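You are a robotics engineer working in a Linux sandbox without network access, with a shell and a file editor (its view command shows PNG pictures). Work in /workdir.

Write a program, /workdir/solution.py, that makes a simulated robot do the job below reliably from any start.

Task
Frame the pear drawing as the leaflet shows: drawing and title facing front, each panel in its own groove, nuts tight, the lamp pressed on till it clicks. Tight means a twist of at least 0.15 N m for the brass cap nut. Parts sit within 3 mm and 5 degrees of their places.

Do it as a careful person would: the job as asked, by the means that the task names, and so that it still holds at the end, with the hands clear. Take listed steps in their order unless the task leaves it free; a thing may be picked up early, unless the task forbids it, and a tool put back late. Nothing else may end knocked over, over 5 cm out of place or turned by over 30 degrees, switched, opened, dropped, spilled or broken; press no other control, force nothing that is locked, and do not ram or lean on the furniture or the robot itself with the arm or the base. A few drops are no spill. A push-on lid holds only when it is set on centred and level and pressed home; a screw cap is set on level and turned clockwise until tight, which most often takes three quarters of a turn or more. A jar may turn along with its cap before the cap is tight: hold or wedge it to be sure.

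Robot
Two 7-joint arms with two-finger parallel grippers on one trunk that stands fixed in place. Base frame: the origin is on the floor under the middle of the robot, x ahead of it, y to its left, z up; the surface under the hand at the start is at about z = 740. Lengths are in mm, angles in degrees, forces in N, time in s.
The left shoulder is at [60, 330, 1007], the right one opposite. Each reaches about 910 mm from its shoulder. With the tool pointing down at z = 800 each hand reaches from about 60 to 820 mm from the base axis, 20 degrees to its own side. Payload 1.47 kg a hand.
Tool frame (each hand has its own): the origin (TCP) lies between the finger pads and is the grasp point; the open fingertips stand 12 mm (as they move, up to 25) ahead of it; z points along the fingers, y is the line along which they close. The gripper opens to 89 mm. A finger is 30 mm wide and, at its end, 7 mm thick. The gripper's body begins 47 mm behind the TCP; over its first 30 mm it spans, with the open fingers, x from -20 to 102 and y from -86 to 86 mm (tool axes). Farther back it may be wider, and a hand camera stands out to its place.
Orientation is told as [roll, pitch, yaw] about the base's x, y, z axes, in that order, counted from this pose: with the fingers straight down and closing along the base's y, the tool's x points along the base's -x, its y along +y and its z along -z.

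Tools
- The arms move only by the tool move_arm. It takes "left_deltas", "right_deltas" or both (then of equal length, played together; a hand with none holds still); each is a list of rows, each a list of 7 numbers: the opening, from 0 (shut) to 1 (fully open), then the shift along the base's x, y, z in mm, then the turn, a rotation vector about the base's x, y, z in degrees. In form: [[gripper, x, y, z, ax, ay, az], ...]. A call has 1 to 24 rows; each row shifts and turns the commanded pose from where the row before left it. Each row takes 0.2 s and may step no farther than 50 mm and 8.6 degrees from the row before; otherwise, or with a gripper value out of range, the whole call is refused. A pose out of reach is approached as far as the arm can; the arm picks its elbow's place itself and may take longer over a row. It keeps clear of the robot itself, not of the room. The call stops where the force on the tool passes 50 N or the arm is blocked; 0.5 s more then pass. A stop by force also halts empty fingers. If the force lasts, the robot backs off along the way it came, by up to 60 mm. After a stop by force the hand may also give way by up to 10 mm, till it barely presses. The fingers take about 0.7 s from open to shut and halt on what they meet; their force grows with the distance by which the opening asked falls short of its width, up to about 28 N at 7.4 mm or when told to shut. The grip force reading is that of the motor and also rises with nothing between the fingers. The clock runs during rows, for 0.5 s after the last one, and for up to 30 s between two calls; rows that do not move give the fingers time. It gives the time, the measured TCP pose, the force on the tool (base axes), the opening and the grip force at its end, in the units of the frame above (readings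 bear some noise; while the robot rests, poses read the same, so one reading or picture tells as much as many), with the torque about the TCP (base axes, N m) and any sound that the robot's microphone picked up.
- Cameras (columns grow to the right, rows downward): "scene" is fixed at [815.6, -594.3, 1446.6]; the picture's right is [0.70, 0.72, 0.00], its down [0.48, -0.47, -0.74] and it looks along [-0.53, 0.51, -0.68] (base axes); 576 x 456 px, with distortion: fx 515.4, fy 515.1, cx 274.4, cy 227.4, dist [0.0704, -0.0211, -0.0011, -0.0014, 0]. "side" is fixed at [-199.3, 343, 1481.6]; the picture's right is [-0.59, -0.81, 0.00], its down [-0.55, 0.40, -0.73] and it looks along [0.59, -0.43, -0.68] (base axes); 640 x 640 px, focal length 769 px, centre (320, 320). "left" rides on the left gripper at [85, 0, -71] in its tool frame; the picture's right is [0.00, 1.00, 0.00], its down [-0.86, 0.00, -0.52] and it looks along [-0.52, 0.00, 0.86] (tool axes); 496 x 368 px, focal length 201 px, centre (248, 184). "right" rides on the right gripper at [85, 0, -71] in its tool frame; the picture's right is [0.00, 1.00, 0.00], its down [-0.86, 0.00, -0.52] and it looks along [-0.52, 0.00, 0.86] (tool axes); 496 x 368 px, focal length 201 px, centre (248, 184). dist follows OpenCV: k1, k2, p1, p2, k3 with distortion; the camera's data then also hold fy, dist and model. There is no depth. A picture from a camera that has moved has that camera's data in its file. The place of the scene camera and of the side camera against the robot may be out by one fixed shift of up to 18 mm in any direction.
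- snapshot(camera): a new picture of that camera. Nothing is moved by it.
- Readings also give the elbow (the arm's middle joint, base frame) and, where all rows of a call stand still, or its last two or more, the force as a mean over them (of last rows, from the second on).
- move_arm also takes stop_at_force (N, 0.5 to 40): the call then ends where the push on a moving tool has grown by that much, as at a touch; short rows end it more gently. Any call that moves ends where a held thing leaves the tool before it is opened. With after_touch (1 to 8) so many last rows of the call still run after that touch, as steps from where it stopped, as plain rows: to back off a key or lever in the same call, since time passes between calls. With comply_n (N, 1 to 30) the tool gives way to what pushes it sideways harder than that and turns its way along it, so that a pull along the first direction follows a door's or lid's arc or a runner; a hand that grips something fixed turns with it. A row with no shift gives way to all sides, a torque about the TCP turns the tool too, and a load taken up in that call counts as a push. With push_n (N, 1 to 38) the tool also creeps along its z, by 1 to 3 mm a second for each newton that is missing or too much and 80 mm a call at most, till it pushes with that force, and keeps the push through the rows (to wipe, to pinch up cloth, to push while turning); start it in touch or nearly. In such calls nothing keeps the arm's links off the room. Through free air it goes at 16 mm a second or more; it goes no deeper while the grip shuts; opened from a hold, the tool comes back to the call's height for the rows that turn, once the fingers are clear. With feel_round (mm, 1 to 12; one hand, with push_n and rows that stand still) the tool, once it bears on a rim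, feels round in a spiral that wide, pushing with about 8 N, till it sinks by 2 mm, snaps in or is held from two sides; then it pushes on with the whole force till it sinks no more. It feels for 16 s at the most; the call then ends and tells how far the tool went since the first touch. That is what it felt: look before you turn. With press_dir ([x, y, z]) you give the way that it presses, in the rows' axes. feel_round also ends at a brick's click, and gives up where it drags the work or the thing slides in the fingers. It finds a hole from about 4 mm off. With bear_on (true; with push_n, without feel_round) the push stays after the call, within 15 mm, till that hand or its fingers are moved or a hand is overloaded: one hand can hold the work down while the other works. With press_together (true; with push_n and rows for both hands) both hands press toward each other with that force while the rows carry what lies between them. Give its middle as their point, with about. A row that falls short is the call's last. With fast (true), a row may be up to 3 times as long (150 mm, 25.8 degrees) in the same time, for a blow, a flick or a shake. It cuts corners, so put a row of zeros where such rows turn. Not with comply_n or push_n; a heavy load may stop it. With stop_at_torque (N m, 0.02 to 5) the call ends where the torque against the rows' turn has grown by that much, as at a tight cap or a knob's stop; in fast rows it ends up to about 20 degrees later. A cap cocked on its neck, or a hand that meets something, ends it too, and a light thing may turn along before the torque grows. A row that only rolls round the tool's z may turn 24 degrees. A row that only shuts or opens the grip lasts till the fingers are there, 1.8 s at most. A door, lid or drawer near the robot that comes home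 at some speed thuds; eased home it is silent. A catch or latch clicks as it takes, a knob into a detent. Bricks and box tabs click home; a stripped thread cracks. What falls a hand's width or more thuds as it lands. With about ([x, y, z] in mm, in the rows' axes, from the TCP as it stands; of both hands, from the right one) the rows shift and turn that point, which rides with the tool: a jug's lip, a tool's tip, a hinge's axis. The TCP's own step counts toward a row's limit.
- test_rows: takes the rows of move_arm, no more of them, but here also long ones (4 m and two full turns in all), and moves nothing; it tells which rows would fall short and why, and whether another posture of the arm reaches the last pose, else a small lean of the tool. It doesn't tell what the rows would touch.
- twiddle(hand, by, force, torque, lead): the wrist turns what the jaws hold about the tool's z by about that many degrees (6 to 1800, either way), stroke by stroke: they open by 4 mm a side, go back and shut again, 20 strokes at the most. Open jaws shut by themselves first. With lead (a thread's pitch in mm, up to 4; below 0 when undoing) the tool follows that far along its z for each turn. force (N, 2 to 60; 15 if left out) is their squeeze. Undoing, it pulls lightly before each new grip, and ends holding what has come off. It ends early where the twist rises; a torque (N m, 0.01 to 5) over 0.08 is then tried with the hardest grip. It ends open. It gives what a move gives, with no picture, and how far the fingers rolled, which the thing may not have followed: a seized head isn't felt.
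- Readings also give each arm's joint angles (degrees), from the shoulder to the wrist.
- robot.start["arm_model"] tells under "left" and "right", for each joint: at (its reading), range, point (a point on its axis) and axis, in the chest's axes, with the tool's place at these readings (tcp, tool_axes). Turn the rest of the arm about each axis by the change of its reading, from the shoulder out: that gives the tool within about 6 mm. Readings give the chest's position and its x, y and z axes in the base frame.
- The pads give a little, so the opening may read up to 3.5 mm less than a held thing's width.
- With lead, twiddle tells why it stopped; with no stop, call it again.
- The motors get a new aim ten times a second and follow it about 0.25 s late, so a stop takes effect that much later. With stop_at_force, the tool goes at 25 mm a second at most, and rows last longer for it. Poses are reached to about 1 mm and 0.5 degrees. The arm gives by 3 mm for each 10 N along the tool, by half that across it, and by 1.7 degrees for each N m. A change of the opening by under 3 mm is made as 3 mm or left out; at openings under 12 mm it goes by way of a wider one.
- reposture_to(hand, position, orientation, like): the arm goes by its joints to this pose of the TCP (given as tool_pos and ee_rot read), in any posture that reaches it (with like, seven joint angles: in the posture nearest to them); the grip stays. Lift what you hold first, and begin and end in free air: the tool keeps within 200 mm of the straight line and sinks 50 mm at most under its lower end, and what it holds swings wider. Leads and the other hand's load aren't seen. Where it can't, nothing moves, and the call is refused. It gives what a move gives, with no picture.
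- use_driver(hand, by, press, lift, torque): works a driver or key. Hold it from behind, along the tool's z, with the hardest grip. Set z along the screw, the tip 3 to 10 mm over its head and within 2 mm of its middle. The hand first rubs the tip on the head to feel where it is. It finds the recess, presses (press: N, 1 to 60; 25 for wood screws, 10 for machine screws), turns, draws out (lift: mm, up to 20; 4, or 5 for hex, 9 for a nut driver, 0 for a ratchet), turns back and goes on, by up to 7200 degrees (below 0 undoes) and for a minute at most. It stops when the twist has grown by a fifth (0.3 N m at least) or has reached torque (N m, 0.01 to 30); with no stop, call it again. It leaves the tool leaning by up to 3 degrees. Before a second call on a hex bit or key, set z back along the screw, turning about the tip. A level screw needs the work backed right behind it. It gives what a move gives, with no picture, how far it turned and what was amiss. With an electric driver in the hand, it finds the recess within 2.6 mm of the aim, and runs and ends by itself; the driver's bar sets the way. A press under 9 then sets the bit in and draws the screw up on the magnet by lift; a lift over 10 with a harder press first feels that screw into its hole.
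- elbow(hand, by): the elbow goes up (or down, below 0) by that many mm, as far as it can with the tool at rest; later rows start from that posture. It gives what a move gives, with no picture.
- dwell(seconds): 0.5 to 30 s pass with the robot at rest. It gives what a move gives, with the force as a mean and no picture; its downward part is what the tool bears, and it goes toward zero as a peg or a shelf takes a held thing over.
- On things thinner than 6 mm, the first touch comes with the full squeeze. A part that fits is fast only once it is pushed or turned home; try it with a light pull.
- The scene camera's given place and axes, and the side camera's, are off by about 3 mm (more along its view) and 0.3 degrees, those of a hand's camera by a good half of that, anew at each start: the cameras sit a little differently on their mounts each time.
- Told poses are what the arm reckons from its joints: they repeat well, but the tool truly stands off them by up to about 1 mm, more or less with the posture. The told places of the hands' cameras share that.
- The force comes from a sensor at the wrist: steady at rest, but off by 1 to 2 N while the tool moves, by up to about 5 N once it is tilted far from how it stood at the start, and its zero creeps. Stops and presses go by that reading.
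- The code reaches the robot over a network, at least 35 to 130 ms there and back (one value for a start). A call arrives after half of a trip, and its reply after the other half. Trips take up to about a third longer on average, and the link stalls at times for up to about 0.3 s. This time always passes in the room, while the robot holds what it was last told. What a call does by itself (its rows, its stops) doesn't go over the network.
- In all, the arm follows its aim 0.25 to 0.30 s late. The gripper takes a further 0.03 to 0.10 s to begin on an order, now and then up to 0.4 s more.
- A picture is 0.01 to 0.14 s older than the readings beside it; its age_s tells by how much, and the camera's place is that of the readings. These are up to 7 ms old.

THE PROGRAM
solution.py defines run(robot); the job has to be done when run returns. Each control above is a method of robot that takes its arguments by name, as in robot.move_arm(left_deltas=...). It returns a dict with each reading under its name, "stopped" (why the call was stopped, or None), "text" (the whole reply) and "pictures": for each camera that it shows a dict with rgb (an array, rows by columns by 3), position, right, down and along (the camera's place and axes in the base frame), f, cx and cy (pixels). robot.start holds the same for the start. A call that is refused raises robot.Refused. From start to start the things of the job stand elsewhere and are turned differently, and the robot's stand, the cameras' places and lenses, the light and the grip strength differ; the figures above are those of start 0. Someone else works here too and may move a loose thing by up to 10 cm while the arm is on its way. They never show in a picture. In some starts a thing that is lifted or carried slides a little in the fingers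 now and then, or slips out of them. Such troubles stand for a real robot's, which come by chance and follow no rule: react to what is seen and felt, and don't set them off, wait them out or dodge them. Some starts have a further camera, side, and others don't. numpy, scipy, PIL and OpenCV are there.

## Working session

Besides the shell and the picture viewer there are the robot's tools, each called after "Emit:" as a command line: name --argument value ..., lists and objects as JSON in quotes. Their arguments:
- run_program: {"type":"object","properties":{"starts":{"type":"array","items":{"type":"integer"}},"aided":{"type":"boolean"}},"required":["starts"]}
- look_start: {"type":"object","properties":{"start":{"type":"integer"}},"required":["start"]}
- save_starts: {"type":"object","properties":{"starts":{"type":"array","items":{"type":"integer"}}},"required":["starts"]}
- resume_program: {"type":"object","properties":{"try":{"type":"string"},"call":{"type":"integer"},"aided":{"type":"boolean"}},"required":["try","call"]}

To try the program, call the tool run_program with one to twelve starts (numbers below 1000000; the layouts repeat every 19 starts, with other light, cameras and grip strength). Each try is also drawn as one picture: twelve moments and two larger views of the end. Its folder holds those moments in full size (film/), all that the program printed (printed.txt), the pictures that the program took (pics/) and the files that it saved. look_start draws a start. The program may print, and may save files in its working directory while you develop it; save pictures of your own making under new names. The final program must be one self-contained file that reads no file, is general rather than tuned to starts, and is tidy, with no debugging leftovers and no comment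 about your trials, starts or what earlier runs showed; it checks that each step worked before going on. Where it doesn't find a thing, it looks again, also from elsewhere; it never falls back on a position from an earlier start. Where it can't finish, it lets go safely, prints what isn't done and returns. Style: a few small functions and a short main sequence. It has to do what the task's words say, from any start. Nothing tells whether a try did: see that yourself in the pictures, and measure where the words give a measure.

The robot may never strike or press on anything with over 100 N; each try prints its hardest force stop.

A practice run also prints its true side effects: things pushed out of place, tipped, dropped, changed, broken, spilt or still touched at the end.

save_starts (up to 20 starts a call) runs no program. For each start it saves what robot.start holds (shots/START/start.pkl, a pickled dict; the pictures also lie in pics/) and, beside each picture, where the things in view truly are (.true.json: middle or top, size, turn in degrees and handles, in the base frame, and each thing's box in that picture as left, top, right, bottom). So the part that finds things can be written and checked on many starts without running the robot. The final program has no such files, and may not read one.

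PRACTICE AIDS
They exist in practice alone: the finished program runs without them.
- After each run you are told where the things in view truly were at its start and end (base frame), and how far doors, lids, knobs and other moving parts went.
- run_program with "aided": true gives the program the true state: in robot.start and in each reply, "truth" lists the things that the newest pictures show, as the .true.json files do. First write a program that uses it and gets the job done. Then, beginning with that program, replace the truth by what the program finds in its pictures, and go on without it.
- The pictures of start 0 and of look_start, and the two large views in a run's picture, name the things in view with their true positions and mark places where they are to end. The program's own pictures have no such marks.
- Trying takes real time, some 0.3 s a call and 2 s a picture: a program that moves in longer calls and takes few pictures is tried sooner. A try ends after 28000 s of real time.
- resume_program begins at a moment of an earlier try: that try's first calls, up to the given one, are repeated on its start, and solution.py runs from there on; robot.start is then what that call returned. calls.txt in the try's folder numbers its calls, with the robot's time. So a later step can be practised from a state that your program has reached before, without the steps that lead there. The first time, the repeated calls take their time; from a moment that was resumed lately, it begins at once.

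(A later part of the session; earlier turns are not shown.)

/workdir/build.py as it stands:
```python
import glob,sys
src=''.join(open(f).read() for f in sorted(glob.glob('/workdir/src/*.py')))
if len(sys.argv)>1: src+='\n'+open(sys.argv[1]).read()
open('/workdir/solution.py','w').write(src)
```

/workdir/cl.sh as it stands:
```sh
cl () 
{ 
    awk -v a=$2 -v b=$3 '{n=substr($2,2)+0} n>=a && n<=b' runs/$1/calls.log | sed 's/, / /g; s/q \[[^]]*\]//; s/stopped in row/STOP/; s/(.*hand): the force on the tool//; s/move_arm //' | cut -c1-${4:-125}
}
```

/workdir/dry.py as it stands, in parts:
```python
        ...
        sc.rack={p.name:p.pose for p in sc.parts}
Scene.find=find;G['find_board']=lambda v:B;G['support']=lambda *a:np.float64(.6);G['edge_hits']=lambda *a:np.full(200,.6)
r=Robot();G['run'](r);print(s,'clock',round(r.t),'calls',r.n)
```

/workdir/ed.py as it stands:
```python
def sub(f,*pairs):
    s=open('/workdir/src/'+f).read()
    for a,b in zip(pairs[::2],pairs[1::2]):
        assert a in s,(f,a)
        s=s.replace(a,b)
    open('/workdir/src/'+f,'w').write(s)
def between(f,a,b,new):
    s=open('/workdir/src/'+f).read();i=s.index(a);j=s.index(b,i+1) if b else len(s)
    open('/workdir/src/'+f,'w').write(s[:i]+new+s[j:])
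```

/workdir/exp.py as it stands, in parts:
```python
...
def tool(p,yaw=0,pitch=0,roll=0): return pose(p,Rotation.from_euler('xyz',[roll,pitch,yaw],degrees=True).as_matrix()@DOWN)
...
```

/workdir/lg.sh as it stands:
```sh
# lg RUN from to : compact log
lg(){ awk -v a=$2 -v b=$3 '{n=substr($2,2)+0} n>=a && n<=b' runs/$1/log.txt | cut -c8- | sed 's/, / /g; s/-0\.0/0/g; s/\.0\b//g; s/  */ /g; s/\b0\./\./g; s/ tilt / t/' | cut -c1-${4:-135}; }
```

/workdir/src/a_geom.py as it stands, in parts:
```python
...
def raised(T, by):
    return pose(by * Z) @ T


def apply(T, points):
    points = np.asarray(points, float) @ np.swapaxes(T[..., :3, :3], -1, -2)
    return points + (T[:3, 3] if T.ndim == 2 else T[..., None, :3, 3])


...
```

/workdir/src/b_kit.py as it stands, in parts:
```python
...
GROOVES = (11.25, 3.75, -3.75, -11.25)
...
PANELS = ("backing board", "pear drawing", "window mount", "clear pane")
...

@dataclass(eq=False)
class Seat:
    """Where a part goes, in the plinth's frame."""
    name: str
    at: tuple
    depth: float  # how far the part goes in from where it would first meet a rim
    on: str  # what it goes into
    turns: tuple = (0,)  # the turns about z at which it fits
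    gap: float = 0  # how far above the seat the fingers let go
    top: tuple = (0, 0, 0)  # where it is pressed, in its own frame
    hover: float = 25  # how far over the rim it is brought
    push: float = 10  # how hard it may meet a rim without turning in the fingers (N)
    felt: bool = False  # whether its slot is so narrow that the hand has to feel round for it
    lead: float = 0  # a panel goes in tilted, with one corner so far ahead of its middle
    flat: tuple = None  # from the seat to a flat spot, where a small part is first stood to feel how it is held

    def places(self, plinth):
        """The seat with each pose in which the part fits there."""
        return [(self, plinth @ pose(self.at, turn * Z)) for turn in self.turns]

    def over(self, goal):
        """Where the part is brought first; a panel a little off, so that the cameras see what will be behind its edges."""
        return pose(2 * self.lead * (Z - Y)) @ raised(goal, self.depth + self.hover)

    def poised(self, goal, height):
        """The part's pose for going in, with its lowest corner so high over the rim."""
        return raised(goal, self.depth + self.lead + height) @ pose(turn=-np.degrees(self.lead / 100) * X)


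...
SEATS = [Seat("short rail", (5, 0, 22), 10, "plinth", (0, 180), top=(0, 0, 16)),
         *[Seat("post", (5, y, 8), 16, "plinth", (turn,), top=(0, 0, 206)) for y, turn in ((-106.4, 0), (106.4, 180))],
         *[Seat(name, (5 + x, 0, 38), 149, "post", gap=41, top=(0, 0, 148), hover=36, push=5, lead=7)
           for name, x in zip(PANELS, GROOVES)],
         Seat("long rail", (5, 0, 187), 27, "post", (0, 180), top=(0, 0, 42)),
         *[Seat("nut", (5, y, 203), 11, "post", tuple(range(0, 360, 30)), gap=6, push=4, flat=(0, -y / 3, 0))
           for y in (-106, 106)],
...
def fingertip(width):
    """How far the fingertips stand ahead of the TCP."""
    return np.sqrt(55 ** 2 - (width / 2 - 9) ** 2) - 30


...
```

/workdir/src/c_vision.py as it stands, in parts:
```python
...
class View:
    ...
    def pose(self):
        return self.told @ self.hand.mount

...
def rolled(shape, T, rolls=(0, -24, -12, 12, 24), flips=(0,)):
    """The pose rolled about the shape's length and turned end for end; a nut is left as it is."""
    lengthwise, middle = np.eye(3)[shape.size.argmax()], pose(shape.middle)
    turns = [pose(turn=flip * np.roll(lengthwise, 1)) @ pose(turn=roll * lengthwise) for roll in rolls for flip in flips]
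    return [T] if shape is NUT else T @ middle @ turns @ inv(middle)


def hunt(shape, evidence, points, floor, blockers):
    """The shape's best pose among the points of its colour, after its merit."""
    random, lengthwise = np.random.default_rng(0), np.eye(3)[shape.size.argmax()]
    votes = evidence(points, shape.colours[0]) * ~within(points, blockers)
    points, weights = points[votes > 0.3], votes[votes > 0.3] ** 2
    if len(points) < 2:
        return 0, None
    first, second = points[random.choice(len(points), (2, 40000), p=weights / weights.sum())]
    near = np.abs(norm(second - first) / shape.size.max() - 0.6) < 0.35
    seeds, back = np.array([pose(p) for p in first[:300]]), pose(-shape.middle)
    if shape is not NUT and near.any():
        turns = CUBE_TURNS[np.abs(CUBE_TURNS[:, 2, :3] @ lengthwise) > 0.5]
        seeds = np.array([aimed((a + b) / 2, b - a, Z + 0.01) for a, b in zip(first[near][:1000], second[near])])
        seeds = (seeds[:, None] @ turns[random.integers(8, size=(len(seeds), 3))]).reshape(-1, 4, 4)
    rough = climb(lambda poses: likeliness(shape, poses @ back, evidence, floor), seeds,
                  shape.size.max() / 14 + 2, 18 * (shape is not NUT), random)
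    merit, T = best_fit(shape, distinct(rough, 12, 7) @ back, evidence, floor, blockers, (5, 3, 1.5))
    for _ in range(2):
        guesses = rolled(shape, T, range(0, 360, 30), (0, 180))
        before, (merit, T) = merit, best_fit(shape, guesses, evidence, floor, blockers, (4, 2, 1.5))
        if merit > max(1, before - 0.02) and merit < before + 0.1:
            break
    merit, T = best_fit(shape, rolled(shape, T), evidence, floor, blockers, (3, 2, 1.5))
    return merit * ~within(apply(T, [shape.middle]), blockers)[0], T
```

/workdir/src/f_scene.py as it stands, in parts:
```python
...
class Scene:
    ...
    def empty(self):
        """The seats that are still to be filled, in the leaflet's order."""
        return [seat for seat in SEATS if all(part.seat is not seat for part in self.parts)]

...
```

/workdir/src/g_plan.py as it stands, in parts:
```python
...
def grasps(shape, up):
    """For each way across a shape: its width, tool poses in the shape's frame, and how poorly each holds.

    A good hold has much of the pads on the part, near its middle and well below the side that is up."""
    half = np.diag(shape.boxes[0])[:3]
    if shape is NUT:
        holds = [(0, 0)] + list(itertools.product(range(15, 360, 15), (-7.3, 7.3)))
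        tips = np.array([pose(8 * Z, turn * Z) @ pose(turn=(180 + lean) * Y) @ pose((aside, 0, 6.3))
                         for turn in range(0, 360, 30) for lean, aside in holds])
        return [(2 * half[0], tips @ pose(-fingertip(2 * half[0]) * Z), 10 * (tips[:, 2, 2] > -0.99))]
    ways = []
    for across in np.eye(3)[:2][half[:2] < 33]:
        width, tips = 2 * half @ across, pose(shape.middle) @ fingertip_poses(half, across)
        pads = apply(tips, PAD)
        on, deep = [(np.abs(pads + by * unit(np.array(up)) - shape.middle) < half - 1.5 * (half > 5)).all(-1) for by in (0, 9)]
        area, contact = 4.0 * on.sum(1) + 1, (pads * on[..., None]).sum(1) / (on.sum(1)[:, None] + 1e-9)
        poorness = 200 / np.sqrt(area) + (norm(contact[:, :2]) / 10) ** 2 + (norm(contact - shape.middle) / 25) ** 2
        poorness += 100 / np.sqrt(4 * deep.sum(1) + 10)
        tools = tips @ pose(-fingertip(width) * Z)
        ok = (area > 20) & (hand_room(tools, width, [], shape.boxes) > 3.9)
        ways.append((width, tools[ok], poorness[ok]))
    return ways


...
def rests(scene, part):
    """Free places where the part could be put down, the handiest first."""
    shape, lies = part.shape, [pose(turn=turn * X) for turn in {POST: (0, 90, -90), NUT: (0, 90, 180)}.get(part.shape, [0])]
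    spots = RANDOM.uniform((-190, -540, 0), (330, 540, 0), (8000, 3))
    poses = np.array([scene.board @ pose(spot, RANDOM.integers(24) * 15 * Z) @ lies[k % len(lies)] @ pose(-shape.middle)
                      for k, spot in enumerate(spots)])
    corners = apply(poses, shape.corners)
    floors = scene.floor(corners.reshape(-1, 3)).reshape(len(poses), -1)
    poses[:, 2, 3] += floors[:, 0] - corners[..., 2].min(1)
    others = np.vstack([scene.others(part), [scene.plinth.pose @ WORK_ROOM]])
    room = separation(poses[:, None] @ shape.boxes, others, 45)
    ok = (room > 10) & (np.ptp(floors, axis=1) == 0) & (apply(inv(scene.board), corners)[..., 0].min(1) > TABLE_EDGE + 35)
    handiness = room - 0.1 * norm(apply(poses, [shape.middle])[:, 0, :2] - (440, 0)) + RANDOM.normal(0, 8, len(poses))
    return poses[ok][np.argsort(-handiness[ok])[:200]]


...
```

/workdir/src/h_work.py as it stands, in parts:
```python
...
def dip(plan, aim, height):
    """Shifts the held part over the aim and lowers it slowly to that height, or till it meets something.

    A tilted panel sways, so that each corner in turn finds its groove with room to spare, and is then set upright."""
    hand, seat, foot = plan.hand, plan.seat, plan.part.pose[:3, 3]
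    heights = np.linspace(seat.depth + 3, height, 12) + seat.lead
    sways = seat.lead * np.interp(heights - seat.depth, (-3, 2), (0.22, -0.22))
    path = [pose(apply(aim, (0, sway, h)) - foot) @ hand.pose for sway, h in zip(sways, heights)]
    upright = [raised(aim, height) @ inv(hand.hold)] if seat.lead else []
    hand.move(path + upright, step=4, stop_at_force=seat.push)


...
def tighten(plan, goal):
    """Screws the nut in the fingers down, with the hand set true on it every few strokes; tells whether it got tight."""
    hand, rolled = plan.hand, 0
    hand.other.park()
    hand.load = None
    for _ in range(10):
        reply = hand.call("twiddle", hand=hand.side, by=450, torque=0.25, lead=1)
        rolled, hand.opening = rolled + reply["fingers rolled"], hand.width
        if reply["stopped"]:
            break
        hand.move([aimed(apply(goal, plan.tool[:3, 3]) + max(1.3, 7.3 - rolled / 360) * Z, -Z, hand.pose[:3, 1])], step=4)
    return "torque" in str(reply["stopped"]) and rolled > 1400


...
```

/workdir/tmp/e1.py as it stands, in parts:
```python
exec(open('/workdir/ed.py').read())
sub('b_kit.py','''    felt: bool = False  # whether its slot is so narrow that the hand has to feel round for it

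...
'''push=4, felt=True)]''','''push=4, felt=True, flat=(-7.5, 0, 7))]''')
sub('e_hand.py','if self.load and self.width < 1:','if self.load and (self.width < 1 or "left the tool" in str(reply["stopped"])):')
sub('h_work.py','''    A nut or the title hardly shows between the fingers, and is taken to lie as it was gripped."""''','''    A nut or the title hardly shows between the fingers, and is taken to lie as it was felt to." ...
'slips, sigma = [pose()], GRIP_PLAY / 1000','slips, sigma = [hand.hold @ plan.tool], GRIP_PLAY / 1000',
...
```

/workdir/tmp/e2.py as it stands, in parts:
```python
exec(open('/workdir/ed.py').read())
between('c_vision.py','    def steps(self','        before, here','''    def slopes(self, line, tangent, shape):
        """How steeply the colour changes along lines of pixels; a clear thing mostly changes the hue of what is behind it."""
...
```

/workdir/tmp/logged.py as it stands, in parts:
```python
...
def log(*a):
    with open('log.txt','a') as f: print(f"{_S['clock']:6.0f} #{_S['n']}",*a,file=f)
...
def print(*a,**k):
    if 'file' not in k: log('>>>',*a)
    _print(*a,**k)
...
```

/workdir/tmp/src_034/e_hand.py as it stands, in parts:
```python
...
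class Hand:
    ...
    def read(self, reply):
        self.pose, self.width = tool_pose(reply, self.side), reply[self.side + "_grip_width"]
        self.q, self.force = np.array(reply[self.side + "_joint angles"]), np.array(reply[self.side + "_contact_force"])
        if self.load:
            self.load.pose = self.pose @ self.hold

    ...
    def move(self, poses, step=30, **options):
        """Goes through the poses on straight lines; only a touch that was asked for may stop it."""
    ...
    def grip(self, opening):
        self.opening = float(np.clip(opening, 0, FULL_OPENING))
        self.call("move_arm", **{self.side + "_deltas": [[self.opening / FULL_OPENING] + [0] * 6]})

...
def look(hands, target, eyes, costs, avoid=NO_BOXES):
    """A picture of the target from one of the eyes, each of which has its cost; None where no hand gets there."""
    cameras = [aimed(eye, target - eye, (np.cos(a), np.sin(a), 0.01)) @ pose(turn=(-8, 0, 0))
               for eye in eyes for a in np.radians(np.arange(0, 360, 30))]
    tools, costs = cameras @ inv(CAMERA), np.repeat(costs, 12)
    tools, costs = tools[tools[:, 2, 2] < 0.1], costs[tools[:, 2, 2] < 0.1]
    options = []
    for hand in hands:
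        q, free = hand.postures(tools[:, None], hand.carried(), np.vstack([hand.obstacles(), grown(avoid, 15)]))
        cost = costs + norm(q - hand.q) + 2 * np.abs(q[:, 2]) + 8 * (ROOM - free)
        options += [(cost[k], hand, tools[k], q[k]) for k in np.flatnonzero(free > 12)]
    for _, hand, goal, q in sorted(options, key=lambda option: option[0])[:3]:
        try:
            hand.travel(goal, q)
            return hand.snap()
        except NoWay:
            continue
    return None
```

Emit:
run_program --starts '[18,6]' --aided true

```text
start 18: the program ran to its end; ended at 209 s after 71 calls; force stops 0; side effects: none; picture: runs/037_start18/film.png
truly, at the start (base frame, mm): short bottom rail middle [475.0, 238.0, 754.0], turned -90.0 degrees; grooved post middle [682.0, -171.0, 849.0], turned 146.0 degrees; grooved post middle [720.0, -321.0, 766.0], turned 95.0 degrees; clear pane middle [673.0, 290.0, 824.0], turned -90.0 degrees; window mount middle [587.0, 290.0, 824.0], turned -90.0 degrees; pear drawing middle [628.0, 290.0, 824.0], turned -90.0 degrees; backing board middle [718.0, 290.0, 824.0], turned -90.0 degrees; long top rail middle [520.0, -140.0, 767.0], turned -90.0 degrees; lamp arm middle [705.0, -351.0, 778.0], turned -87.0 degrees; title plate middle [510.0, 295.0, 763.0], turned -90.0 degrees; brass cap nut middle [620.0, -195.0, 756.0], turned -90.0 degrees; brass cap nut middle [620.0, -255.0, 756.0], turned -90.0 degrees; picture lamp middle [591.0, -337.0, 754.0], turned 100.0 degrees; frame plinth middle [650.0, 5.0, 762.0], turned -90.0 degrees; green parts board middle [615.0, 5.0, 758.0], turned -90.0 degrees
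truly, at the end (base frame, mm): short bottom rail middle [475.0, 238.0, 754.0], turned -90.0 degrees; grooved post middle [682.0, -171.0, 849.0], turned 146.0 degrees; grooved post middle [720.0, -321.0, 766.0], turned 95.0 degrees; clear pane middle [673.0, 290.0, 824.0], turned -90.0 degrees; window mount middle [587.0, 290.0, 824.0], turned -90.0 degrees; pear drawing middle [628.0, 290.0, 824.0], turned -90.0 degrees; backing board middle [718.0, 290.0, 824.0], turned -90.0 degrees; long top rail middle [520.0, -140.0, 767.0], turned -90.0 degrees; lamp arm middle [705.0, -351.0, 778.0], turned -87.0 degrees; title plate middle [510.0, 295.0, 763.0], turned -90.0 degrees; brass cap nut middle [620.0, -195.0, 756.0], turned -90.0 degrees; brass cap nut middle [505.0, 64.0, 756.0], turned -34.0 degrees; picture lamp middle [591.0, -337.0, 754.0], turned 100.0 degrees; green parts board middle [615.0, 5.0, 758.0], turned -90.0 degrees; frame plinth middle [650.0, 5.0, 762.0], turned -90.0 degrees; framing leaflet middle [884.0, -77.0, 873.0], turned -91.0 degrees
upright

start 6: the program ran to its end; ended at 810 s after 233 calls; force stops 0; side effects: none; picture: runs/037_start6/film.png
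truly, at the start (base frame, mm): short bottom rail middle [370.0, 115.0, 754.0], turned -90.0 degrees; grooved post middle [609.0, -210.0, 849.0], turned -11.0 degrees; grooved post middle [325.0, -337.0, 757.0], turned -83.0 degrees; clear pane middle [523.0, 290.0, 824.0], turned -90.0 degrees; window mount middle [437.0, 290.0, 824.0], turned -90.0 degrees; pear drawing middle [478.0, 290.0, 824.0], turned -90.0 degrees; backing board middle [568.0, 290.0, 824.0], turned -90.0 degrees; long top rail middle [348.0, -168.0, 767.0], turned 102.0 degrees; lamp arm middle [555.0, -350.0, 778.0], turned -90.0 degrees; title plate middle [360.0, 295.0, 763.0], turned -90.0 degrees; brass cap nut middle [460.0, -207.0, 756.0], turned -80.0 degrees; brass cap nut middle [470.0, -255.0, 756.0], turned -90.0 degrees; picture lamp middle [420.0, -330.0, 754.0], turned -90.0 degrees; frame plinth middle [500.0, 5.0, 762.0], turned -90.0 degrees; green parts board middle [465.0, 5.0, 758.0], turned -90.0 degrees; framing leaflet middle [803.0, 4.0, 873.0], turned -105.0 degrees
truly, at the end (base frame, mm): short bottom rail middle [370.0, 115.0, 754.0], turned -90.0 degrees; grooved post middle [609.0, -210.0, 849.0], turned -11.0 degrees; grooved post middle [325.0, -337.0, 757.0], turned -81.0 degrees; clear pane middle [523.0, 290.0, 824.0], turned -90.0 degrees; window mount middle [435.0, 290.0, 824.0], turned -90.0 degrees; pear drawing middle [478.0, 290.0, 824.0], turned -90.0 degrees; backing board middle [568.0, 290.0, 824.0], turned -90.0 degrees; long top rail middle [348.0, -168.0, 767.0], turned 102.0 degrees; lamp arm middle [555.0, -350.0, 778.0], turned -90.0 degrees; title plate middle [360.0, 295.0, 763.0], turned -90.0 degrees; brass cap nut middle [460.0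, -207.0, 756.0], turned -80.0 degrees; brass cap nut middle [627.0, -16.0, 751.0], turned 135.0 degrees; picture lamp middle [420.0, -330.0, 754.0], turned -90.0 degrees; frame plinth middle [500.0, 5.0, 762.0], turned -90.0 degrees; green parts board middle [465.0, 5.0, 758.0], turned -90.0 degrees; framing leaflet middle [803.0, 4.0, 873.0], turned -105.0 degrees
Trouble no hand can take the nut
Trouble no hand can take the nut
Trouble no hand can take the nut
Trouble no hand can take the nut
```

```bash
cd /workdir && . ./lg.sh; for s in 18 6; do echo == $s; lg 037_start$s 50 999 190 | grep "LIE\|PLAN\|>>>\|seen\|!" ; done
```

```text
== 18
#71 LIE 4 [505 65 756] -> [505.8 64.9 755.9] t0 yaw 108 sup .53 hole 0 [([505 64 756] 0 -34)]
#71 PLAN nut left c6 w24 lean 0/0 tip[0 0 2] to nut [656 111 949] (5s real 315)
#71 >>> upright
== 6
#82 LIE 4 [668 42 750] -> [668.2 41.8 751.8] t90 yaw 39 sup .56 hole .7 [([669 42 751] 89 -142)]
#82 PLAN nut right c273 w24 lean 0/0 tip[0 -6 1] to rest [640 -4 752] (28s real 360)
#87 seen [.5 .3 0 0 0 0] support .73
#91 seen [-.2 -.9 .2 0 0 0] support .61
#123 LIE 4 [633 -11 752] -> [627.6 -16.4 750.4] t90 yaw -45 sup .66 hole .7 [([627 -16 751] 89 135)]
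#123 >>> Trouble no hand can take the nut
#162 LIE 4 [627 -16 752] -> [627.5 -16.3 750.1] t90 yaw -42 sup .61 hole .7 [([627 -16 751] 89 135)]
#162 >>> Trouble no hand can take the nut
#199 LIE 4 [627 -16 752] -> [627.7 -16.2 750.7] t91 yaw -43 sup .65 hole .7 [([627 -16 751] 89 135)]
#199 >>> Trouble no hand can take the nut
#233 LIE 4 [627 -16 753] -> [628 -16.1 750.7] t91 yaw -43 sup .64 hole .7 [([627 -16 751] 89 135)]
#233 >>> Trouble no hand can take the nut
```

```bash
cd /workdir && python - <<'E'
exec(open('/workdir/ed.py').read())
between('g_plan.py','        holds = [(0, 0)]','    ways = []','''        holds = [(0, 0, 6.3), *itertools.product(range(0, 360, 45), [0], [3]), *itertools.product(range(15, 360, 15), (-7.3, 7.3), [6.3])]
        tips = np.array([pose(8 * Z, turn * Z) @ pose(turn=(180 + lean) * Y) @ pose((aside, 0, depth))
                         for lean, aside, depth in holds for turn in ALL_ROUND])
        return [(2 * half[0], tips @ pose(-fingertip(2 * half[0]) * Z), 10 * (np.arange(len(tips)) >= len(ALL_ROUND)))]
''')
sub('g_plan.py','tuple(range(0, 360, 30))','ALL_ROUND','RANDOM.normal(0, 8, len(poses))','RANDOM.normal(0, 15, len(poses))')
sub('b_kit.py','tuple(range(0, 360, 30))','ALL_ROUND','''

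@dataclass(eq=False)''','''ALL_ROUND = range(0, 360, 30)


@dataclass(eq=False)''')
sub('h_work.py','for turn in range(0, 360, 30) for lean','for turn in ALL_ROUND for lean',
'apply(goal, plan.tool[:3, 3]) + max(1.3, 7.3 - rolled / 360) * Z','goal[:3, 3] + (fingertip(plan.width) + max(3, 9 - rolled / 360)) * Z')
sub('c_vision.py','rolled(shape, T, range(0, 360, 30), (0, 180))','rolled(shape, T, ALL_ROUND, (0, 180))')
sub('e_hand.py','np.radians(np.arange(0, 360, 30))','np.radians(ALL_ROUND)')
E
cat > tmp/x5body.py <<'E'
_pk5=pick;_done5=[]
def pick(plan):
    _pk5(plan);h=plan.hand
    if plan.part.name=='nut' and len(_done5)<2 and plan.seat in SEATS and len(h.scene.empty()) not in _done5:
        _done5.append(len(h.scene.empty()));h.move([raised(h.pose,70)@pose(turn=(12,14,0))]);h.grip(50);h.grip(0)
E
cat tmp/logged.py tmp/x5body.py > tmp/x5.py; python build.py tmp/logged.py; (timeout 560 python dry.py 17 > tmp/d17.txt 2>&1 & timeout 560 python dry.py 18 > tmp/d10.txt 2>&1; wait); tail -n 3 tmp/d17.txt tmp/d10.txt;  grep -h "PLAN [bpwc][aeil]" /tmp/dry1[78]/log.txt | cut -c12-80; python build.py tmp/x5.py; . ./lg.sh; lg 035_start75 88 130 150
```

```text
==> tmp/d17.txt <==
The drawing is framed.
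17 clock 2211 calls 428

==> tmp/d10.txt <==
Trouble: the nut doesn't show from close by
Not done: nut, lamp arm, lamp, title
18 clock 1857 calls 592
 PLAN backing board right c22 w3 lean 30/30 tip[0.0, 3.0, 119.0] to b
 PLAN pear drawing right c20 w3 lean 15/15 tip[0.0, 13.0, 115.0] to p
 PLAN window mount right c20 w3 lean 15/15 tip[0.0, 13.0, 115.0] to w
 PLAN clear pane left c20 w3 lean 15/15 tip[0.0, -13.0, 115.0] to cle
 PLAN backing board left c27 w3 lean 30/30 tip[0.0, -3.0, 119.0] to b
 PLAN pear drawing left c23 w3 lean 30/30 tip[0.0, -3.0, 119.0] to pe
 PLAN window mount left c23 w3 lean 30/30 tip[0.0, -3.0, 119.0] to wi
 PLAN clear pane left c22 w3 lean 30/30 tip[0.0, -3.0, 119.0] to clea
#88 meas d [-.8 .4 -.5 -.3 .3 1] goal [.2 0 .1] off [-.9 1.2 -.6 0 .2 .9] sup [.47 .62] 
#88 PLAN post right c29 w22 lean 45/45 tip[-4 0 154] to post [656 110 754] (2s real 381)
#94 seen [-.6 1 .3 -.1 -.1 0] support .65
#98 seen [-.5 -.1 .3 -.2 0 .6] support .63
#109 meas d [2.8 .2 2.8 -.1 -.1 0] goal [-.1 .1 0] off [3.6 1.6 43.6 .1 -.4 -.4] sup [.62 .26] 
#112 meas d [-.5 -.3 -.5 0 -.1 0] goal [-.1 0 .1] off [-1.1 -.8 40.8 -.2 .3 .2] sup [.68 .27] 
#115 meas d [.5 .2 -1 0 -.1 0] goal [-.1 0 .2] off [.5 1.4 21.5 .3 0 .1] sup [.65 .25] 
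#116 dip aim [-.1 0 .2] foot [.2 -.5 15.6] F [1.2 1.5 1]
#118 meas d [-.8 -.4 -.3 0 .2 0] goal [0 .1 .4] off [-.7 -1 14.9 -.2 -.1 0] sup [.67 .2] 
#121 meas d [.5 .5 .4 0 -.1 0] goal [-.1 0 .2] off [.5 -2 22.8 -.1 -.2 0] sup [.69 .22] 
#122 dip aim [-.1 0 .2] foot [.3 .6 15.6] F [1.5 1.4 1.2]
#124 meas d [-.2 .1 .5 0 .2 0] goal [-.1 0 .1] off [.2 .7 16 -.1 -.3 0] sup [.68 .24] 
#127 meas d [-.9 -.7 -.7 0 .2 0] goal [.1 .2 .5] off [-1.6 .5 20.7 -.1 .2 .1] sup [.67 .21] 
#128 dip aim [.2 -.5 .5] foot [.9 -1.2 15.4] F [1 1.2 1.7]
#130 meas d [.7 .7 .8 0 -.2 0] goal [-.1 0 .2] off [1.6 -.5 16.1 -.4 -.3 -.1] sup [.68 .28] 
```

```bash
cd /workdir && grep -h "PLAN nut" /tmp/dry18/log.txt runs/035_start75/log.txt | cut -c12-120; . ./lg.sh; lg 035_start75 130 175 150 | grep dip; cp solution.py tmp/sol_x5.py; python build.py; python tmp/s2.py 2>&1 | tail -2; sed -n 1,30p tmp/s2.py | cut -c1-200
```

```text
 PLAN nut right c3 w24 lean 0/0 tip[-0.0, 0.0, 2.0] to nut [656.0, -101.0, 949.0] (10s, real 110)
 PLAN nut right c6 w24 lean 0/0 tip[-0.0, 0.0, 2.0] to rest [498.0, -163.0, 746.0] (7s, real 122)
 PLAN nut right c3 w24 lean 0/0 tip[0.0, 0.0, 2.0] to nut [656.0, -103.0, 949.0] (9s, real 1804)
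 PLAN nut right c7 w24 lean 0/0 tip[0.0, 0.0, 2.0] to rest [494.0, -46.0, 746.0] (25s, real 2547)
 PLAN nut left c3 w24 lean 0/0 tip[0.0, 0.0, 2.0] to nut [656.0, 109.0, 949.0] (2s, real 2624)
#134 dip aim [.3 .8 -.2] foot [1.5 1.2 16] F [1.6 1.1 1.3]
#140 dip aim [-1.3 -.2 .2] foot [-.6 -.1 16.1] F [.5 1.6 1.5]
#146 dip aim [1.1 -.7 .2] foot [1.8 -.4 16.1] F [.9 1.5 1.5]
#152 dip aim [-.5 1.5 .1] foot [-.7 1.4 16] F [1.6 1.3 1.7]
#158 dip aim [-.7 -1.5 .5] foot [-.7 -1.8 15.2] F [1.6 .7 1.5]
#164 dip aim [1.9 .7 .5] foot [2.2 .2 15.4] F [.9 .7 1.3]
#170 dip aim [-2 .7 .2] foot [-1.6 .1 15.9] F [1.1 1.7 1.2]
                    ~~~~~~~~^^^
IndexError: list index out of range
exec(open('/workdir/dev.py').read())
ims=[];size=int(sys.argv[1]);W=int(sys.argv[2])
for a in sys.argv[3:]:
    s,n,ks=a.split(':');m=mload(glob.glob(f'/workdir/runs/*_start{s}/m{n}.pk')[-1]);p=m['part']
    for k in map(int,ks):
        if k>=len(m['views']): continue
        v=m['views'][k];c=v.project(apply(m['T'],p.shape.middle));sz=size if k else size*2;sz=min(sz,360);c=np.clip(c,sz/2,v.size-sz/2);crop=np.r_[c-sz/2,c+sz/2]
        for it in ([],[(p.shape,m['T'])]+[t for t in m['scene'].fixed() if t.name in('plinth',)]):
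            im=cv2.resize(overlay(v,it,W/sz,grown(m['scene'].others(p),-.3),crop=crop),(W,W));cv2.putText(im,a,(3,18),0,.6,(0,0,255),2);ims.append(im)
montage(ims,'/workdir/tmp/m1.png',4)
```

```bash
cd /workdir && python tmp/s2.py 300 300 75:118:01; . ./cl.sh; cl 035_start75 113 122 170
```

```text
   248 #113 r 4 8 [640.4 109.9 946.1] [0.5 -44.7 -0.2] F [1.2 1.4 0.0] M [-0.14 0.23 -0.13] w 22.0   
   252 #116 r 12 10 [639.4 109.4 939.9] [-0.1 -45.0 0.1] F [1.2 1.5 1.0] M [-0.13 0.14 -0.14] w 22.0  STOP 12  changed by as much as was asked; the commanded pose now lie
   253 #119 r 1  [639.9 107.8 947.1] [-0.1 -45.0 0.1] F [0.9 1.4 -0.4] M [-0.13 0.17 -0.14] w 22.0   
   257 #122 r 13 10 [639.2 110.4 939.7] [-0.1 -45.2 0.1] F [1.5 1.4 1.2] M [-0.15 0.11 -0.13] w 22.0  STOP 13  changed by as much as was asked; the commanded pose now lie
```

View /workdir/tmp/m1.png

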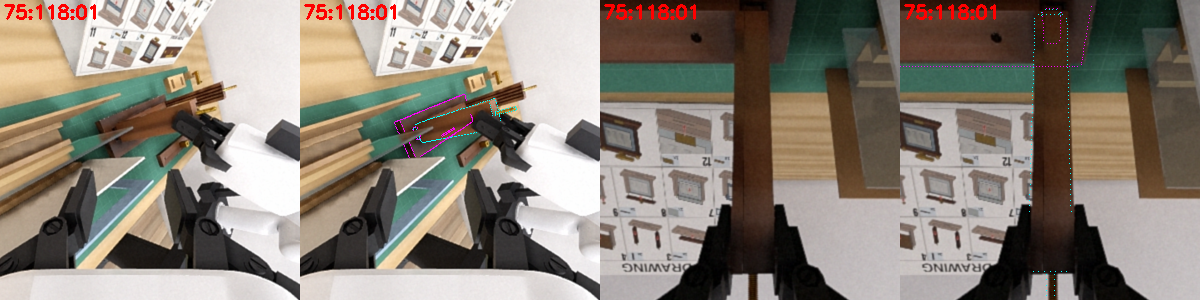

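```bash
cd /workdir && cat > tmp/st4.py <<'E'
import glob,re,sys,collections
D=collections.defaultdict(list);H=[]
for f in sorted(glob.glob('/workdir/runs/0*/log.txt')):
    r=f.split('/')[3]
    if r[:3]<sys.argv[1]: continue
    cur=None
    for l in open(f):
        m=re.search(r'PLAN (.*?) (left|right) .* to (.*?) \[',l)
        if m:
            cur=[r,[]] if m[3] not in('rest','rack') else None
            if cur: D[m[1]].append(cur)
        elif '>>>' in l: cur=None
        elif ' dip ' in l and cur: cur[1].append(float(re.search(r'foot \[.*?, .*?, (.*?)\]',l)[1]))
for k,v in D.items(): print(k,sorted(collections.Counter(len(c[1]) for c in v).items()))
for k,v in D.items():
    for c in v:
        if len(c[1])>2 and (k=='post' or len(sys.argv)>2): print(k,c)
E
python tmp/st4.py 030
```

```text
title [(1, 15), (7, 1)]
short rail [(0, 3), (1, 17)]
post [(0, 6), (1, 28), (2, 1), (3, 3), (4, 1), (5, 1), (10, 1), (14, 1)]
backing board [(0, 6), (1, 15), (2, 2)]
pear drawing [(1, 15), (2, 1), (9, 1)]
window mount [(0, 19), (1, 14), (2, 2)]
clear pane [(0, 1), (1, 14), (5, 1), (14, 2)]
long rail [(0, 2), (1, 15)]
nut [(0, 18), (1, 22), (2, 3), (3, 1), (4, 1), (7, 1), (10, 1), (14, 2)]
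lamp arm [(1, 12), (2, 1)]
lamp [(0, 1), (1, 13), (2, 1)]
post ['031_start40', [12.1, 12.2, 12.5, 13.2, 5.7]]
post ['031_start41', [15.5, 12.8, 15.4, 13.1, 12.9, 15.4, 17.5, 13.2, 13.1, 12.9, 13.1, 17.5, 15.5, 13.0]]
post ['031_start53', [17.0, 16.3, 5.3]]
post ['031_start54', [12.0, 11.5, 6.7]]
post ['032_start75', [17.1, 16.8, 16.5, 5.8]]
post ['035_start74', [15.6, 16.1, 6.0]]
post ['035_start75', [15.6, 15.6, 15.4, 16.0, 16.1, 16.1, 16.0, 15.2, 15.4, 15.9]]
```

```bash
cd /workdir && python - <<'E'
exec(open('/workdir/ed.py').read())
sub('b_kit.py','''    flat: tuple = None''','''    sway: tuple = ((0, 0),)  # at these heights over the rim the part is held so far aside, along its y
    flat: tuple = None''',
'''         *[Seat("post", (5, y, 8), 16, "plinth", (turn,), top=(0, 0, 206)) for y, turn in ((-106.4, 0), (106.4, 180))],''',
'''         *[Seat("post", (5, y, 8), 16, "plinth", (turn,), top=(0, 0, 206), sway=((-2.5, 0), (-0.5, -2.7)))
           for y, turn in ((-106.1, 0), (106.1, 180))],''',
'''top=(0, 0, 148), hover=36, push=5, lead=7)
           for name, x in zip(PANELS, GROOVES)],''','''top=(0, 0, 148), hover=36, push=5, lead=7,
                sway=((-3, 1.5), (2, -1.5))) for name, x in zip(PANELS, GROOVES)],''')
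sub('h_work.py','seat.lead * np.interp(heights - seat.depth, (-3, 2), (0.22, -0.22))','np.interp(heights - seat.depth, *zip(*seat.sway))',
'''    A tilted panel sways, so that each corner in turn finds its groove with room to spare, and is then set upright."""''',
'''    A post sways round the rail's end; a tilted panel so that each corner in turn finds its groove, and is then set upright."""''')
E
sed -i "s/^Scene.find=find;/Scene.find=find;G['find_lie']=lambda *a:None;/" dry.py
python build.py tmp/logged.py; timeout 560 python dry.py 18 | tail -2; python build.py tmp/x5.py
```

```text
The drawing is framed.
18 clock 2248 calls 451
```

Emit:
run_program --starts '[58,59,61]' --aided true

```text
start 58: the program ran to its end; ended at 2190 s after 728 calls; force stops 0; side effects: none; picture: runs/038_start58/film.png
truly, at the start (base frame, mm): short bottom rail middle [622.0, 78.0, 753.0], turned 88.0 degrees; grooved post middle [637.0, -34.0, 764.0], turned -34.0 degrees; grooved post middle [375.0, -366.0, 757.0], turned 121.0 degrees; clear pane middle [523.0, 290.0, 824.0], turned -90.0 degrees; window mount middle [437.0, 290.0, 824.0], turned -90.0 degrees; pear drawing middle [478.0, 290.0, 824.0], turned -90.0 degrees; backing board middle [568.0, 290.0, 824.0], turned -90.0 degrees; long top rail middle [370.0, -140.0, 767.0], turned -90.0 degrees; lamp arm middle [555.0, -350.0, 778.0], turned -90.0 degrees; title plate middle [360.0, 295.0, 763.0], turned -90.0 degrees; brass cap nut middle [454.0, -184.0, 756.0], turned -109.0 degrees; brass cap nut middle [470.0, -255.0, 756.0], turned -90.0 degrees; picture lamp middle [420.0, -330.0, 754.0], turned -90.0 degrees; frame plinth middle [500.0, 5.0, 762.0], turned -90.0 degrees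; green parts board middle [465.0, 5.0, 758.0], turned -90.0 degrees; framing leaflet middle [795.0, 50.0, 873.0], turned -97.0 degrees
truly, at the end (base frame, mm): short bottom rail middle [505.0, 5.0, 776.0], turned 90.0 degrees; grooved post middle [505.0, 111.0, 857.0], turned -89.0 degrees; grooved post middle [505.0, -101.0, 857.0], turned 89.0 degrees; clear pane middle [494.0, 5.0, 858.0], turned -90.0 degrees; window mount middle [501.0, 4.0, 858.0], turned -90.0 degrees; pear drawing middle [509.0, 4.0, 858.0], turned -90.0 degrees; backing board middle [516.0, 6.0, 858.0], turned -90.0 degrees; long top rail middle [506.0, 5.0, 954.0], turned -90.0 degrees; lamp arm middle [555.0, -350.0, 778.0], turned -90.0 degrees; title plate middle [360.0, 295.0, 763.0], turned -90.0 degrees; brass cap nut middle [455.0, -183.0, 756.0], turned -110.0 degrees; brass cap nut middle [440.0, -201.0, 757.0], turned 18.0 degrees; picture lamp middle [420.0, -330.0, 754.0], turned -90.0 degrees
Trouble: the nut slipped out of the fingers
Trouble: no hand can take the nut
Trouble: the nut is no longer where it was
Trouble: the fingers met something on their way to the nut
Trouble: the nut is no longer where it was
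Trouble: no hand can take the nut
Trouble: the fingers met something on their way to the nut
Trouble: no hand can take the nut
Trouble: no hand can take the nut
Trouble: no hand can take the nut
Not done: nut, nut, lamp arm, lamp, title

start 59: the program ran to its end; ended at 2143 s after 736 calls; force stops 0; side effects: none; picture: runs/038_start59/film.png
truly, at the start (base frame, mm): short bottom rail middle [305.0, 217.0, 753.0], turned 83.0 degrees; grooved post middle [595.0, -227.0, 779.0], turned 179.0 degrees; grooved post middle [611.0, -249.0, 757.0], turned -4.0 degrees; clear pane middle [523.0, 240.0, 824.0], turned -90.0 degrees; window mount middle [437.0, 240.0, 824.0], turned -90.0 degrees; pear drawing middle [478.0, 240.0, 824.0], turned -90.0 degrees; backing board middle [568.0, 240.0, 824.0], turned -90.0 degrees; long top rail middle [370.0, -190.0, 767.0], turned -90.0 degrees; lamp arm middle [555.0, -400.0, 778.0], turned -90.0 degrees; title plate middle [360.0, 245.0, 763.0], turned -90.0 degrees; brass cap nut middle [470.0, -245.0, 756.0], turned -90.0 degrees; brass cap nut middle [470.0, -305.0, 756.0], turned -90.0 degrees; picture lamp middle [448.0, -366.0, 754.0], turned -158.0 degrees; frame plinth middle [500.0, -45.0, 762.0], turned -90.0 degrees; green parts board middle [465.0, -45.0, 758.0], turned -90.0 degrees; framing leaflet middle [780.0, -62.0, 873.0], turned -94.0 degrees
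truly, at the end (base frame, mm): short bottom rail middle [505.0, -45.0, 776.0], turned 90.0 degrees; grooved post middle [505.0, -151.0, 857.0], turned 89.0 degrees; grooved post middle [505.0, 61.0, 857.0], turned -90.0 degrees; clear pane middle [494.0, -44.0, 858.0], turned -90.0 degrees; window mount middle [501.0, -44.0, 858.0], turned -90.0 degrees; pear drawing middle [509.0, -44.0, 858.0], turned -90.0 degrees; backing board middle [516.0, -44.0, 858.0], turned -90.0 degrees; long top rail middle [505.0, -46.0, 954.0], turned -90.0 degrees; lamp arm middle [555.0, -400.0, 778.0], turned -90.0 degrees; title plate middle [360.0, 245.0, 763.0], turned -90.0 degrees; brass cap nut middle [474.0, -195.0, 756.0], turned 44.0 degrees; brass cap nut middle [505.0, -151.0, 959.0], turned -105.0 degrees; picture lamp middle [448.0, -366.0, 754.0], turned -158.0 degrees
Trouble: the nut slipped out of the fingers
Trouble: no hand can take the nut
Trouble: no hand can take the nut
Trouble: no hand can take the nut
Trouble: no hand can take the nut
Trouble: no hand can take the nut
Trouble: no hand can take the nut
Trouble: no hand can take the nut
Trouble: no hand can take the nut
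Trouble: no hand can take the nut
Not done: nut, lamp arm, lamp, title

start 61: the program ran to its end; ended at 2366 s after 1596 calls; force stops 0; side effects: none; picture: runs/038_start61/film.png
truly, at the start (base frame, mm): short bottom rail middle [305.0, 153.0, 752.0], turned 88.0 degrees; grooved post middle [598.0, -439.0, 757.0], turned 102.0 degrees; grooved post middle [491.0, -394.0, 849.0], turned -40.0 degrees; clear pane middle [523.0, 240.0, 824.0], turned -90.0 degrees; window mount middle [437.0, 240.0, 824.0], turned -90.0 degrees; pear drawing middle [478.0, 240.0, 824.0], turned -90.0 degrees; backing board middle [568.0, 240.0, 824.0], turned -90.0 degrees; long top rail middle [370.0, -190.0, 767.0], turned -90.0 degrees; lamp arm middle [555.0, -400.0, 778.0], turned -90.0 degrees; title plate middle [360.0, 245.0, 763.0], turned -90.0 degrees; brass cap nut middle [470.0, -245.0, 756.0], turned -90.0 degrees; brass cap nut middle [470.0, -305.0, 756.0], turned -90.0 degrees; picture lamp middle [420.0, -380.0, 754.0], turned -90.0 degrees; frame plinth middle [500.0, -45.0, 762.0], turned -90.0 degrees; green parts board middle [465.0, -45.0, 758.0], turned -90.0 degrees; framing leaflet middle [769.0, 23.0, 873.0], turned -87.0 degrees
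truly, at the end (base frame, mm): short bottom rail middle [505.0, -44.0, 776.0], turned 90.0 degrees; grooved post middle [505.0, 62.0, 857.0], turned 90.0 degrees; grooved post middle [505.0, -151.0, 857.0], turned 90.0 degrees; clear pane middle [525.0, 240.0, 824.0], turned -90.0 degrees; window mount middle [435.0, 240.0, 824.0], turned -90.0 degrees; pear drawing middle [480.0, 240.0, 824.0], turned -90.0 degrees; backing board middle [568.0, 241.0, 824.0], turned -90.0 degrees; long top rail middle [370.0, -190.0, 767.0], turned -90.0 degrees; lamp arm middle [555.0, -400.0, 778.0], turned -90.0 degrees; title plate middle [360.0, 245.0, 763.0], turned -90.0 degrees; brass cap nut middle [470.0, -245.0, 756.0], turned -90.0 degrees; brass cap nut middle [470.0, -305.0, 756.0], turned -90.0 degrees; picture lamp middle [420.0, -380.0, 754.0], turned -90.0 degrees
Trouble: the post is no longer where it was
Trouble: the backing board doesn't go into its seat
Trouble: the backing board doesn't go into its seat
Trouble: the backing board doesn't go into its seat
Trouble: the backing board doesn't go into its seat
Trouble: the backing board doesn't go into its seat
Trouble: the backing board doesn't go into its seat
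Trouble: the backing board doesn't go into its seat
Trouble: the backing board doesn't go into its seat
Trouble: the backing board doesn't go into its seat
Not done: backing board, pear drawing, window mount, clear pane, long rail, nut, nut, lamp arm, lamp, title
```

```bash
cd /workdir && . ./lg.sh; for s in 58 59; do echo == $s; lg 038_start$s 250 1999 170 | grep "LIE\|PLAN [nl][ua]\|>>>" | head -$((s==58?24:5)); done; lg 038_start61 50 135 230 | grep "PLAN\|>>>\|seen\|survey\|groov"; ls runs/038_start61/*.pk | grep -v "/m[0-9]\|state" | head -5
```

```text
== 58
#330 PLAN nut right c3 w24 lean 0/0 tip[0 0 2] to nut [505 -101 949] (10s real 1272)
#343 >>> Trouble: the nut slipped out of the fingers
#373 LIE 4 [454 -184 756] -> [452.1 -184.1 754.6] t0 yaw 178 sup .64 hole 0 [([454 -184 756] 0 -110) ([439 -201 758] 90 20)]
#385 LIE 4 [444 -200 756] -> [438.8 -201.4 757.8] t90 yaw -159 sup .6 hole .69 [([454 -184 756] 0 -110) ([439 -201 758] 90 20)]
#385 >>> Trouble: no hand can take the nut
#413 LIE 4 [454 -184 756] -> [438.8 -201.7 757.8] t90 yaw -155 sup .51 hole .64 [([454 -184 756] 0 -110) ([439 -201 758] 90 20)]
#424 LIE 4 [707 -86 767] -> [711.1 -82.9 776.4] t90 yaw -9 sup .33 hole 0 []
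#424 PLAN nut left c23 w24 lean 60/30 tip[0 3 -1] to rest [337 71 746] (10s real 1873)
#430 >>> Trouble: the nut is no longer where it was
#464 LIE 4 [452 -195 756] -> [453.8 -183.6 755.9] t0 yaw 131 sup .53 hole 0 [([454 -184 756] 0 -110) ([439 -201 758] 90 20)]
#464 PLAN nut left c7 w24 lean 0/0 tip[0 0 2] to nut [505 -101 949] (2s real 2086)
#471 >>> Trouble: the fingers met something on their way to the nut
#502 LIE 4 [708 -75 767] -> [712.1 -74.3 774.5] t0 yaw 113 sup .55 hole 0 []
#517 LIE 4 [454 -184 756] -> [439.4 -201.8 757.8] t90 yaw -155 sup .47 hole .63 [([455 -183 756] 0 -110) ([440 -201 757] 90 18)]
#517 PLAN nut left c35 w24 lean 60/30 tip[0 3 -1] to rest [366 125 746] (14s real 2322)
#524 >>> Trouble: the nut is no longer where it was
#555 LIE 4 [707 -85 767] -> [713.6 -81.8 775.1] t90 yaw 31 sup .32 hole 0 []
#568 LIE 4 [454 -184 756] -> [441.4 -188.8 745.8] t0 yaw 152 sup .38 hole 0 [([455 -183 756] 0 -110) ([440 -201 757] 90 18)]
#568 >>> Trouble: no hand can take the nut
#598 LIE 4 [451 -187 756] -> [439.7 -201.6 757.8] t90 yaw -161 sup .52 hole .57 [([455 -183 756] 0 -110) ([440 -201 757] 90 18)]
#598 PLAN nut right c107 w24 lean 0/0 tip[0 -3 8] to rest [344 -14 758] (13s real 2759)
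#603 >>> Trouble: the fingers met something on their way to the nut
#635 LIE 4 [454 -186 756] -> [454 -183.4 755.9] t0 yaw -151 sup .49 hole 0 [([455 -183 756] 0 -110) ([440 -201 757] 89 18)]
#647 LIE 4 [441 -202 758] -> [444.9 -199.8 757.8] t90 yaw 179 sup .36 hole .53 [([455 -183 756] 0 -110) ([440 -201 757] 89 18)]
== 59
#402 PLAN nut right c3 w24 lean 0/0 tip[0 0 2] to nut [505 -150 949] (10s real 1697)
#415 >>> Trouble: the nut slipped out of the fingers
#448 LIE 4 [471 -305 756] -> [469.9 -304.1 755.9] t0 yaw -63 sup .57 hole 0 [([470 -305 756] 0 -90)]
#461 LIE 4 [474 -194 762] -> [473.8 -193.4 755.9] t180 yaw -31 sup .45 hole 1.5 [([474 -195 756] 173 43)]
#461 PLAN nut right c3 w24 lean 0/0 tip[0 0 2] to nut [505 -150 949] (3s real 2018)
#52 seen [-.7 -.1 .2 -.1 -.1 -.1] support .78
#56 seen [.2 0 -.1 .2 -.2 0] support .80
#78 PLAN post right c108 w40 lean 15/75 tip[0 8 128] to rest [374 5 746] (43s real 374)
#82 seen [-.2 .8 .3 0 .1 -.1] support .80
#86 seen [-.3 .3 .2 .2 0 0] support .76
#107 PLAN post left c18 w40 lean 30/30 tip[0 -2 113] to post [506 61 754] (2s real 499)
#114 seen [.8 .2 0 0 -.2 0] support .06
#114 >>> Trouble: the post is no longer where it was
runs/038_start61/resurvey10.pk
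runs/038_start61/resurvey2.pk
runs/038_start61/resurvey3.pk
runs/038_start61/resurvey4.pk
runs/038_start61/resurvey5.pk
```

```bash
cd /workdir && . ./lg.sh; lg 038_start61 95 108 170|tail -3;  lg 038_start61 115 165 330 | grep "PLAN\|>>>\|seen\|survey\|groov"; grep -n "resurvey" tmp/logged.py | cut -c1-400; cat tmp/k7.py | cut -c1-260
```

```text
#103 meas d [.1 -.3 .4 -.2 -.1 0] goal [0 0 0] off [.1 -.8 .6 -.4 0 -.1] sup [.56 .68] err [.5 -.1 .6] t0
#107 meas d [0 .3 -.6 .4 0 .5] goal [0 0 0] off [.1 -.5 0 0 0 .4] sup [.56 .72] err [.5 -.5 0] t0
#107 PLAN post left c18 w40 lean 30/30 tip[0 -2 113] to post [506 61 754] (2s real 499)
#136 survey 8 [501 -45] [('post' [427 -92 766]) ('long rail' [371 -190 754]) ('nut' [471 -305 756]) ('nut' [471 -245 756]) ('lamp arm' [556 -400 792]) ('lamp' [420 -380 754]) ('title' [361 245 763])]
#140 grooves [0 0 0 0 0 0]
#140 PLAN post right c49 w22 lean 75/15 tip[-15 0 152] to post [506 61 754] (2s real 583)
#144 seen [-.7 -.1 .7 .4 -.1 .1] support .86
#148 seen [0 -.4 -.1 -.1 0 .2] support .82
33:    _S['k']+=1;pickle.dump([v.raw for v in views],open('survey.pk' if not s.known else f"resurvey{_S['k']}.pk",'wb'));_find(s,views)
exec(open('/workdir/dev.py').read())
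import re,os
def restore(st):
    sc=Scene();sc.board=sc.plinth.pose=sc.holders.pose=st['board'];sc.leaflet.pose=st['leaflet'];sc.known=True;sc.rack=st.get('rack')
    if 'plinth' in st: sc.plinth.pose=st['plinth']
    for p,(T,k) in zip(sc.parts,st['parts']): p.pose,p.seat=T,None if k is None else SEATS[k]
    return sc
for a in sys.argv[1:]:
    s,k,*sh=a.split(':');run=glob.glob(f'/workdir/runs/*_start{s}')[-1] if '_' not in s else '/workdir/runs/'+s
    L=[l for l in open(run+'/log.txt') if ' survey ' in l];n=int(L[int(k)-1].split()[1][1:])
    st=load(run+'/state%d.pk'%max(m for m in [int(re.search(r'state(\d+)',f).group(1)) for f in glob.glob(run+'/state*.pk')] if m<n))
    sc=restore(st);hs={h:FakeHand(h) for h in('left','right')}
    for h in hs: hs[h].mount=st['mounts'][h]
    vs=[View(p,hs[h],rb) for p,h,rb in load(run+f'/resurvey{k}.pk')];old=[p.pose for p in sc.parts];P=sc.plinth.pose
    if sh:
        M=P@pose((float(sh[0]),float(sh[1]),0),float(sh[2])*Z)@inv(P)
        for t in [sc.plinth]+sc.fixed()[2:]: t.pose=M@t.pose
    t=time.time();sc.find(vs)
    print(a,round(time.time()-t),'s plinth',np.r_[gap(P,sc.plinth.pose)].round(1)[[0,1,5]],[(p.name,None if p.pose is None else 'new' if o is None else round(norm(gap(o,p.pose)[0]),1)) for p,o in zip(sc.parts,old) if not p.seat and p.name not in PANELS],flush=
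```

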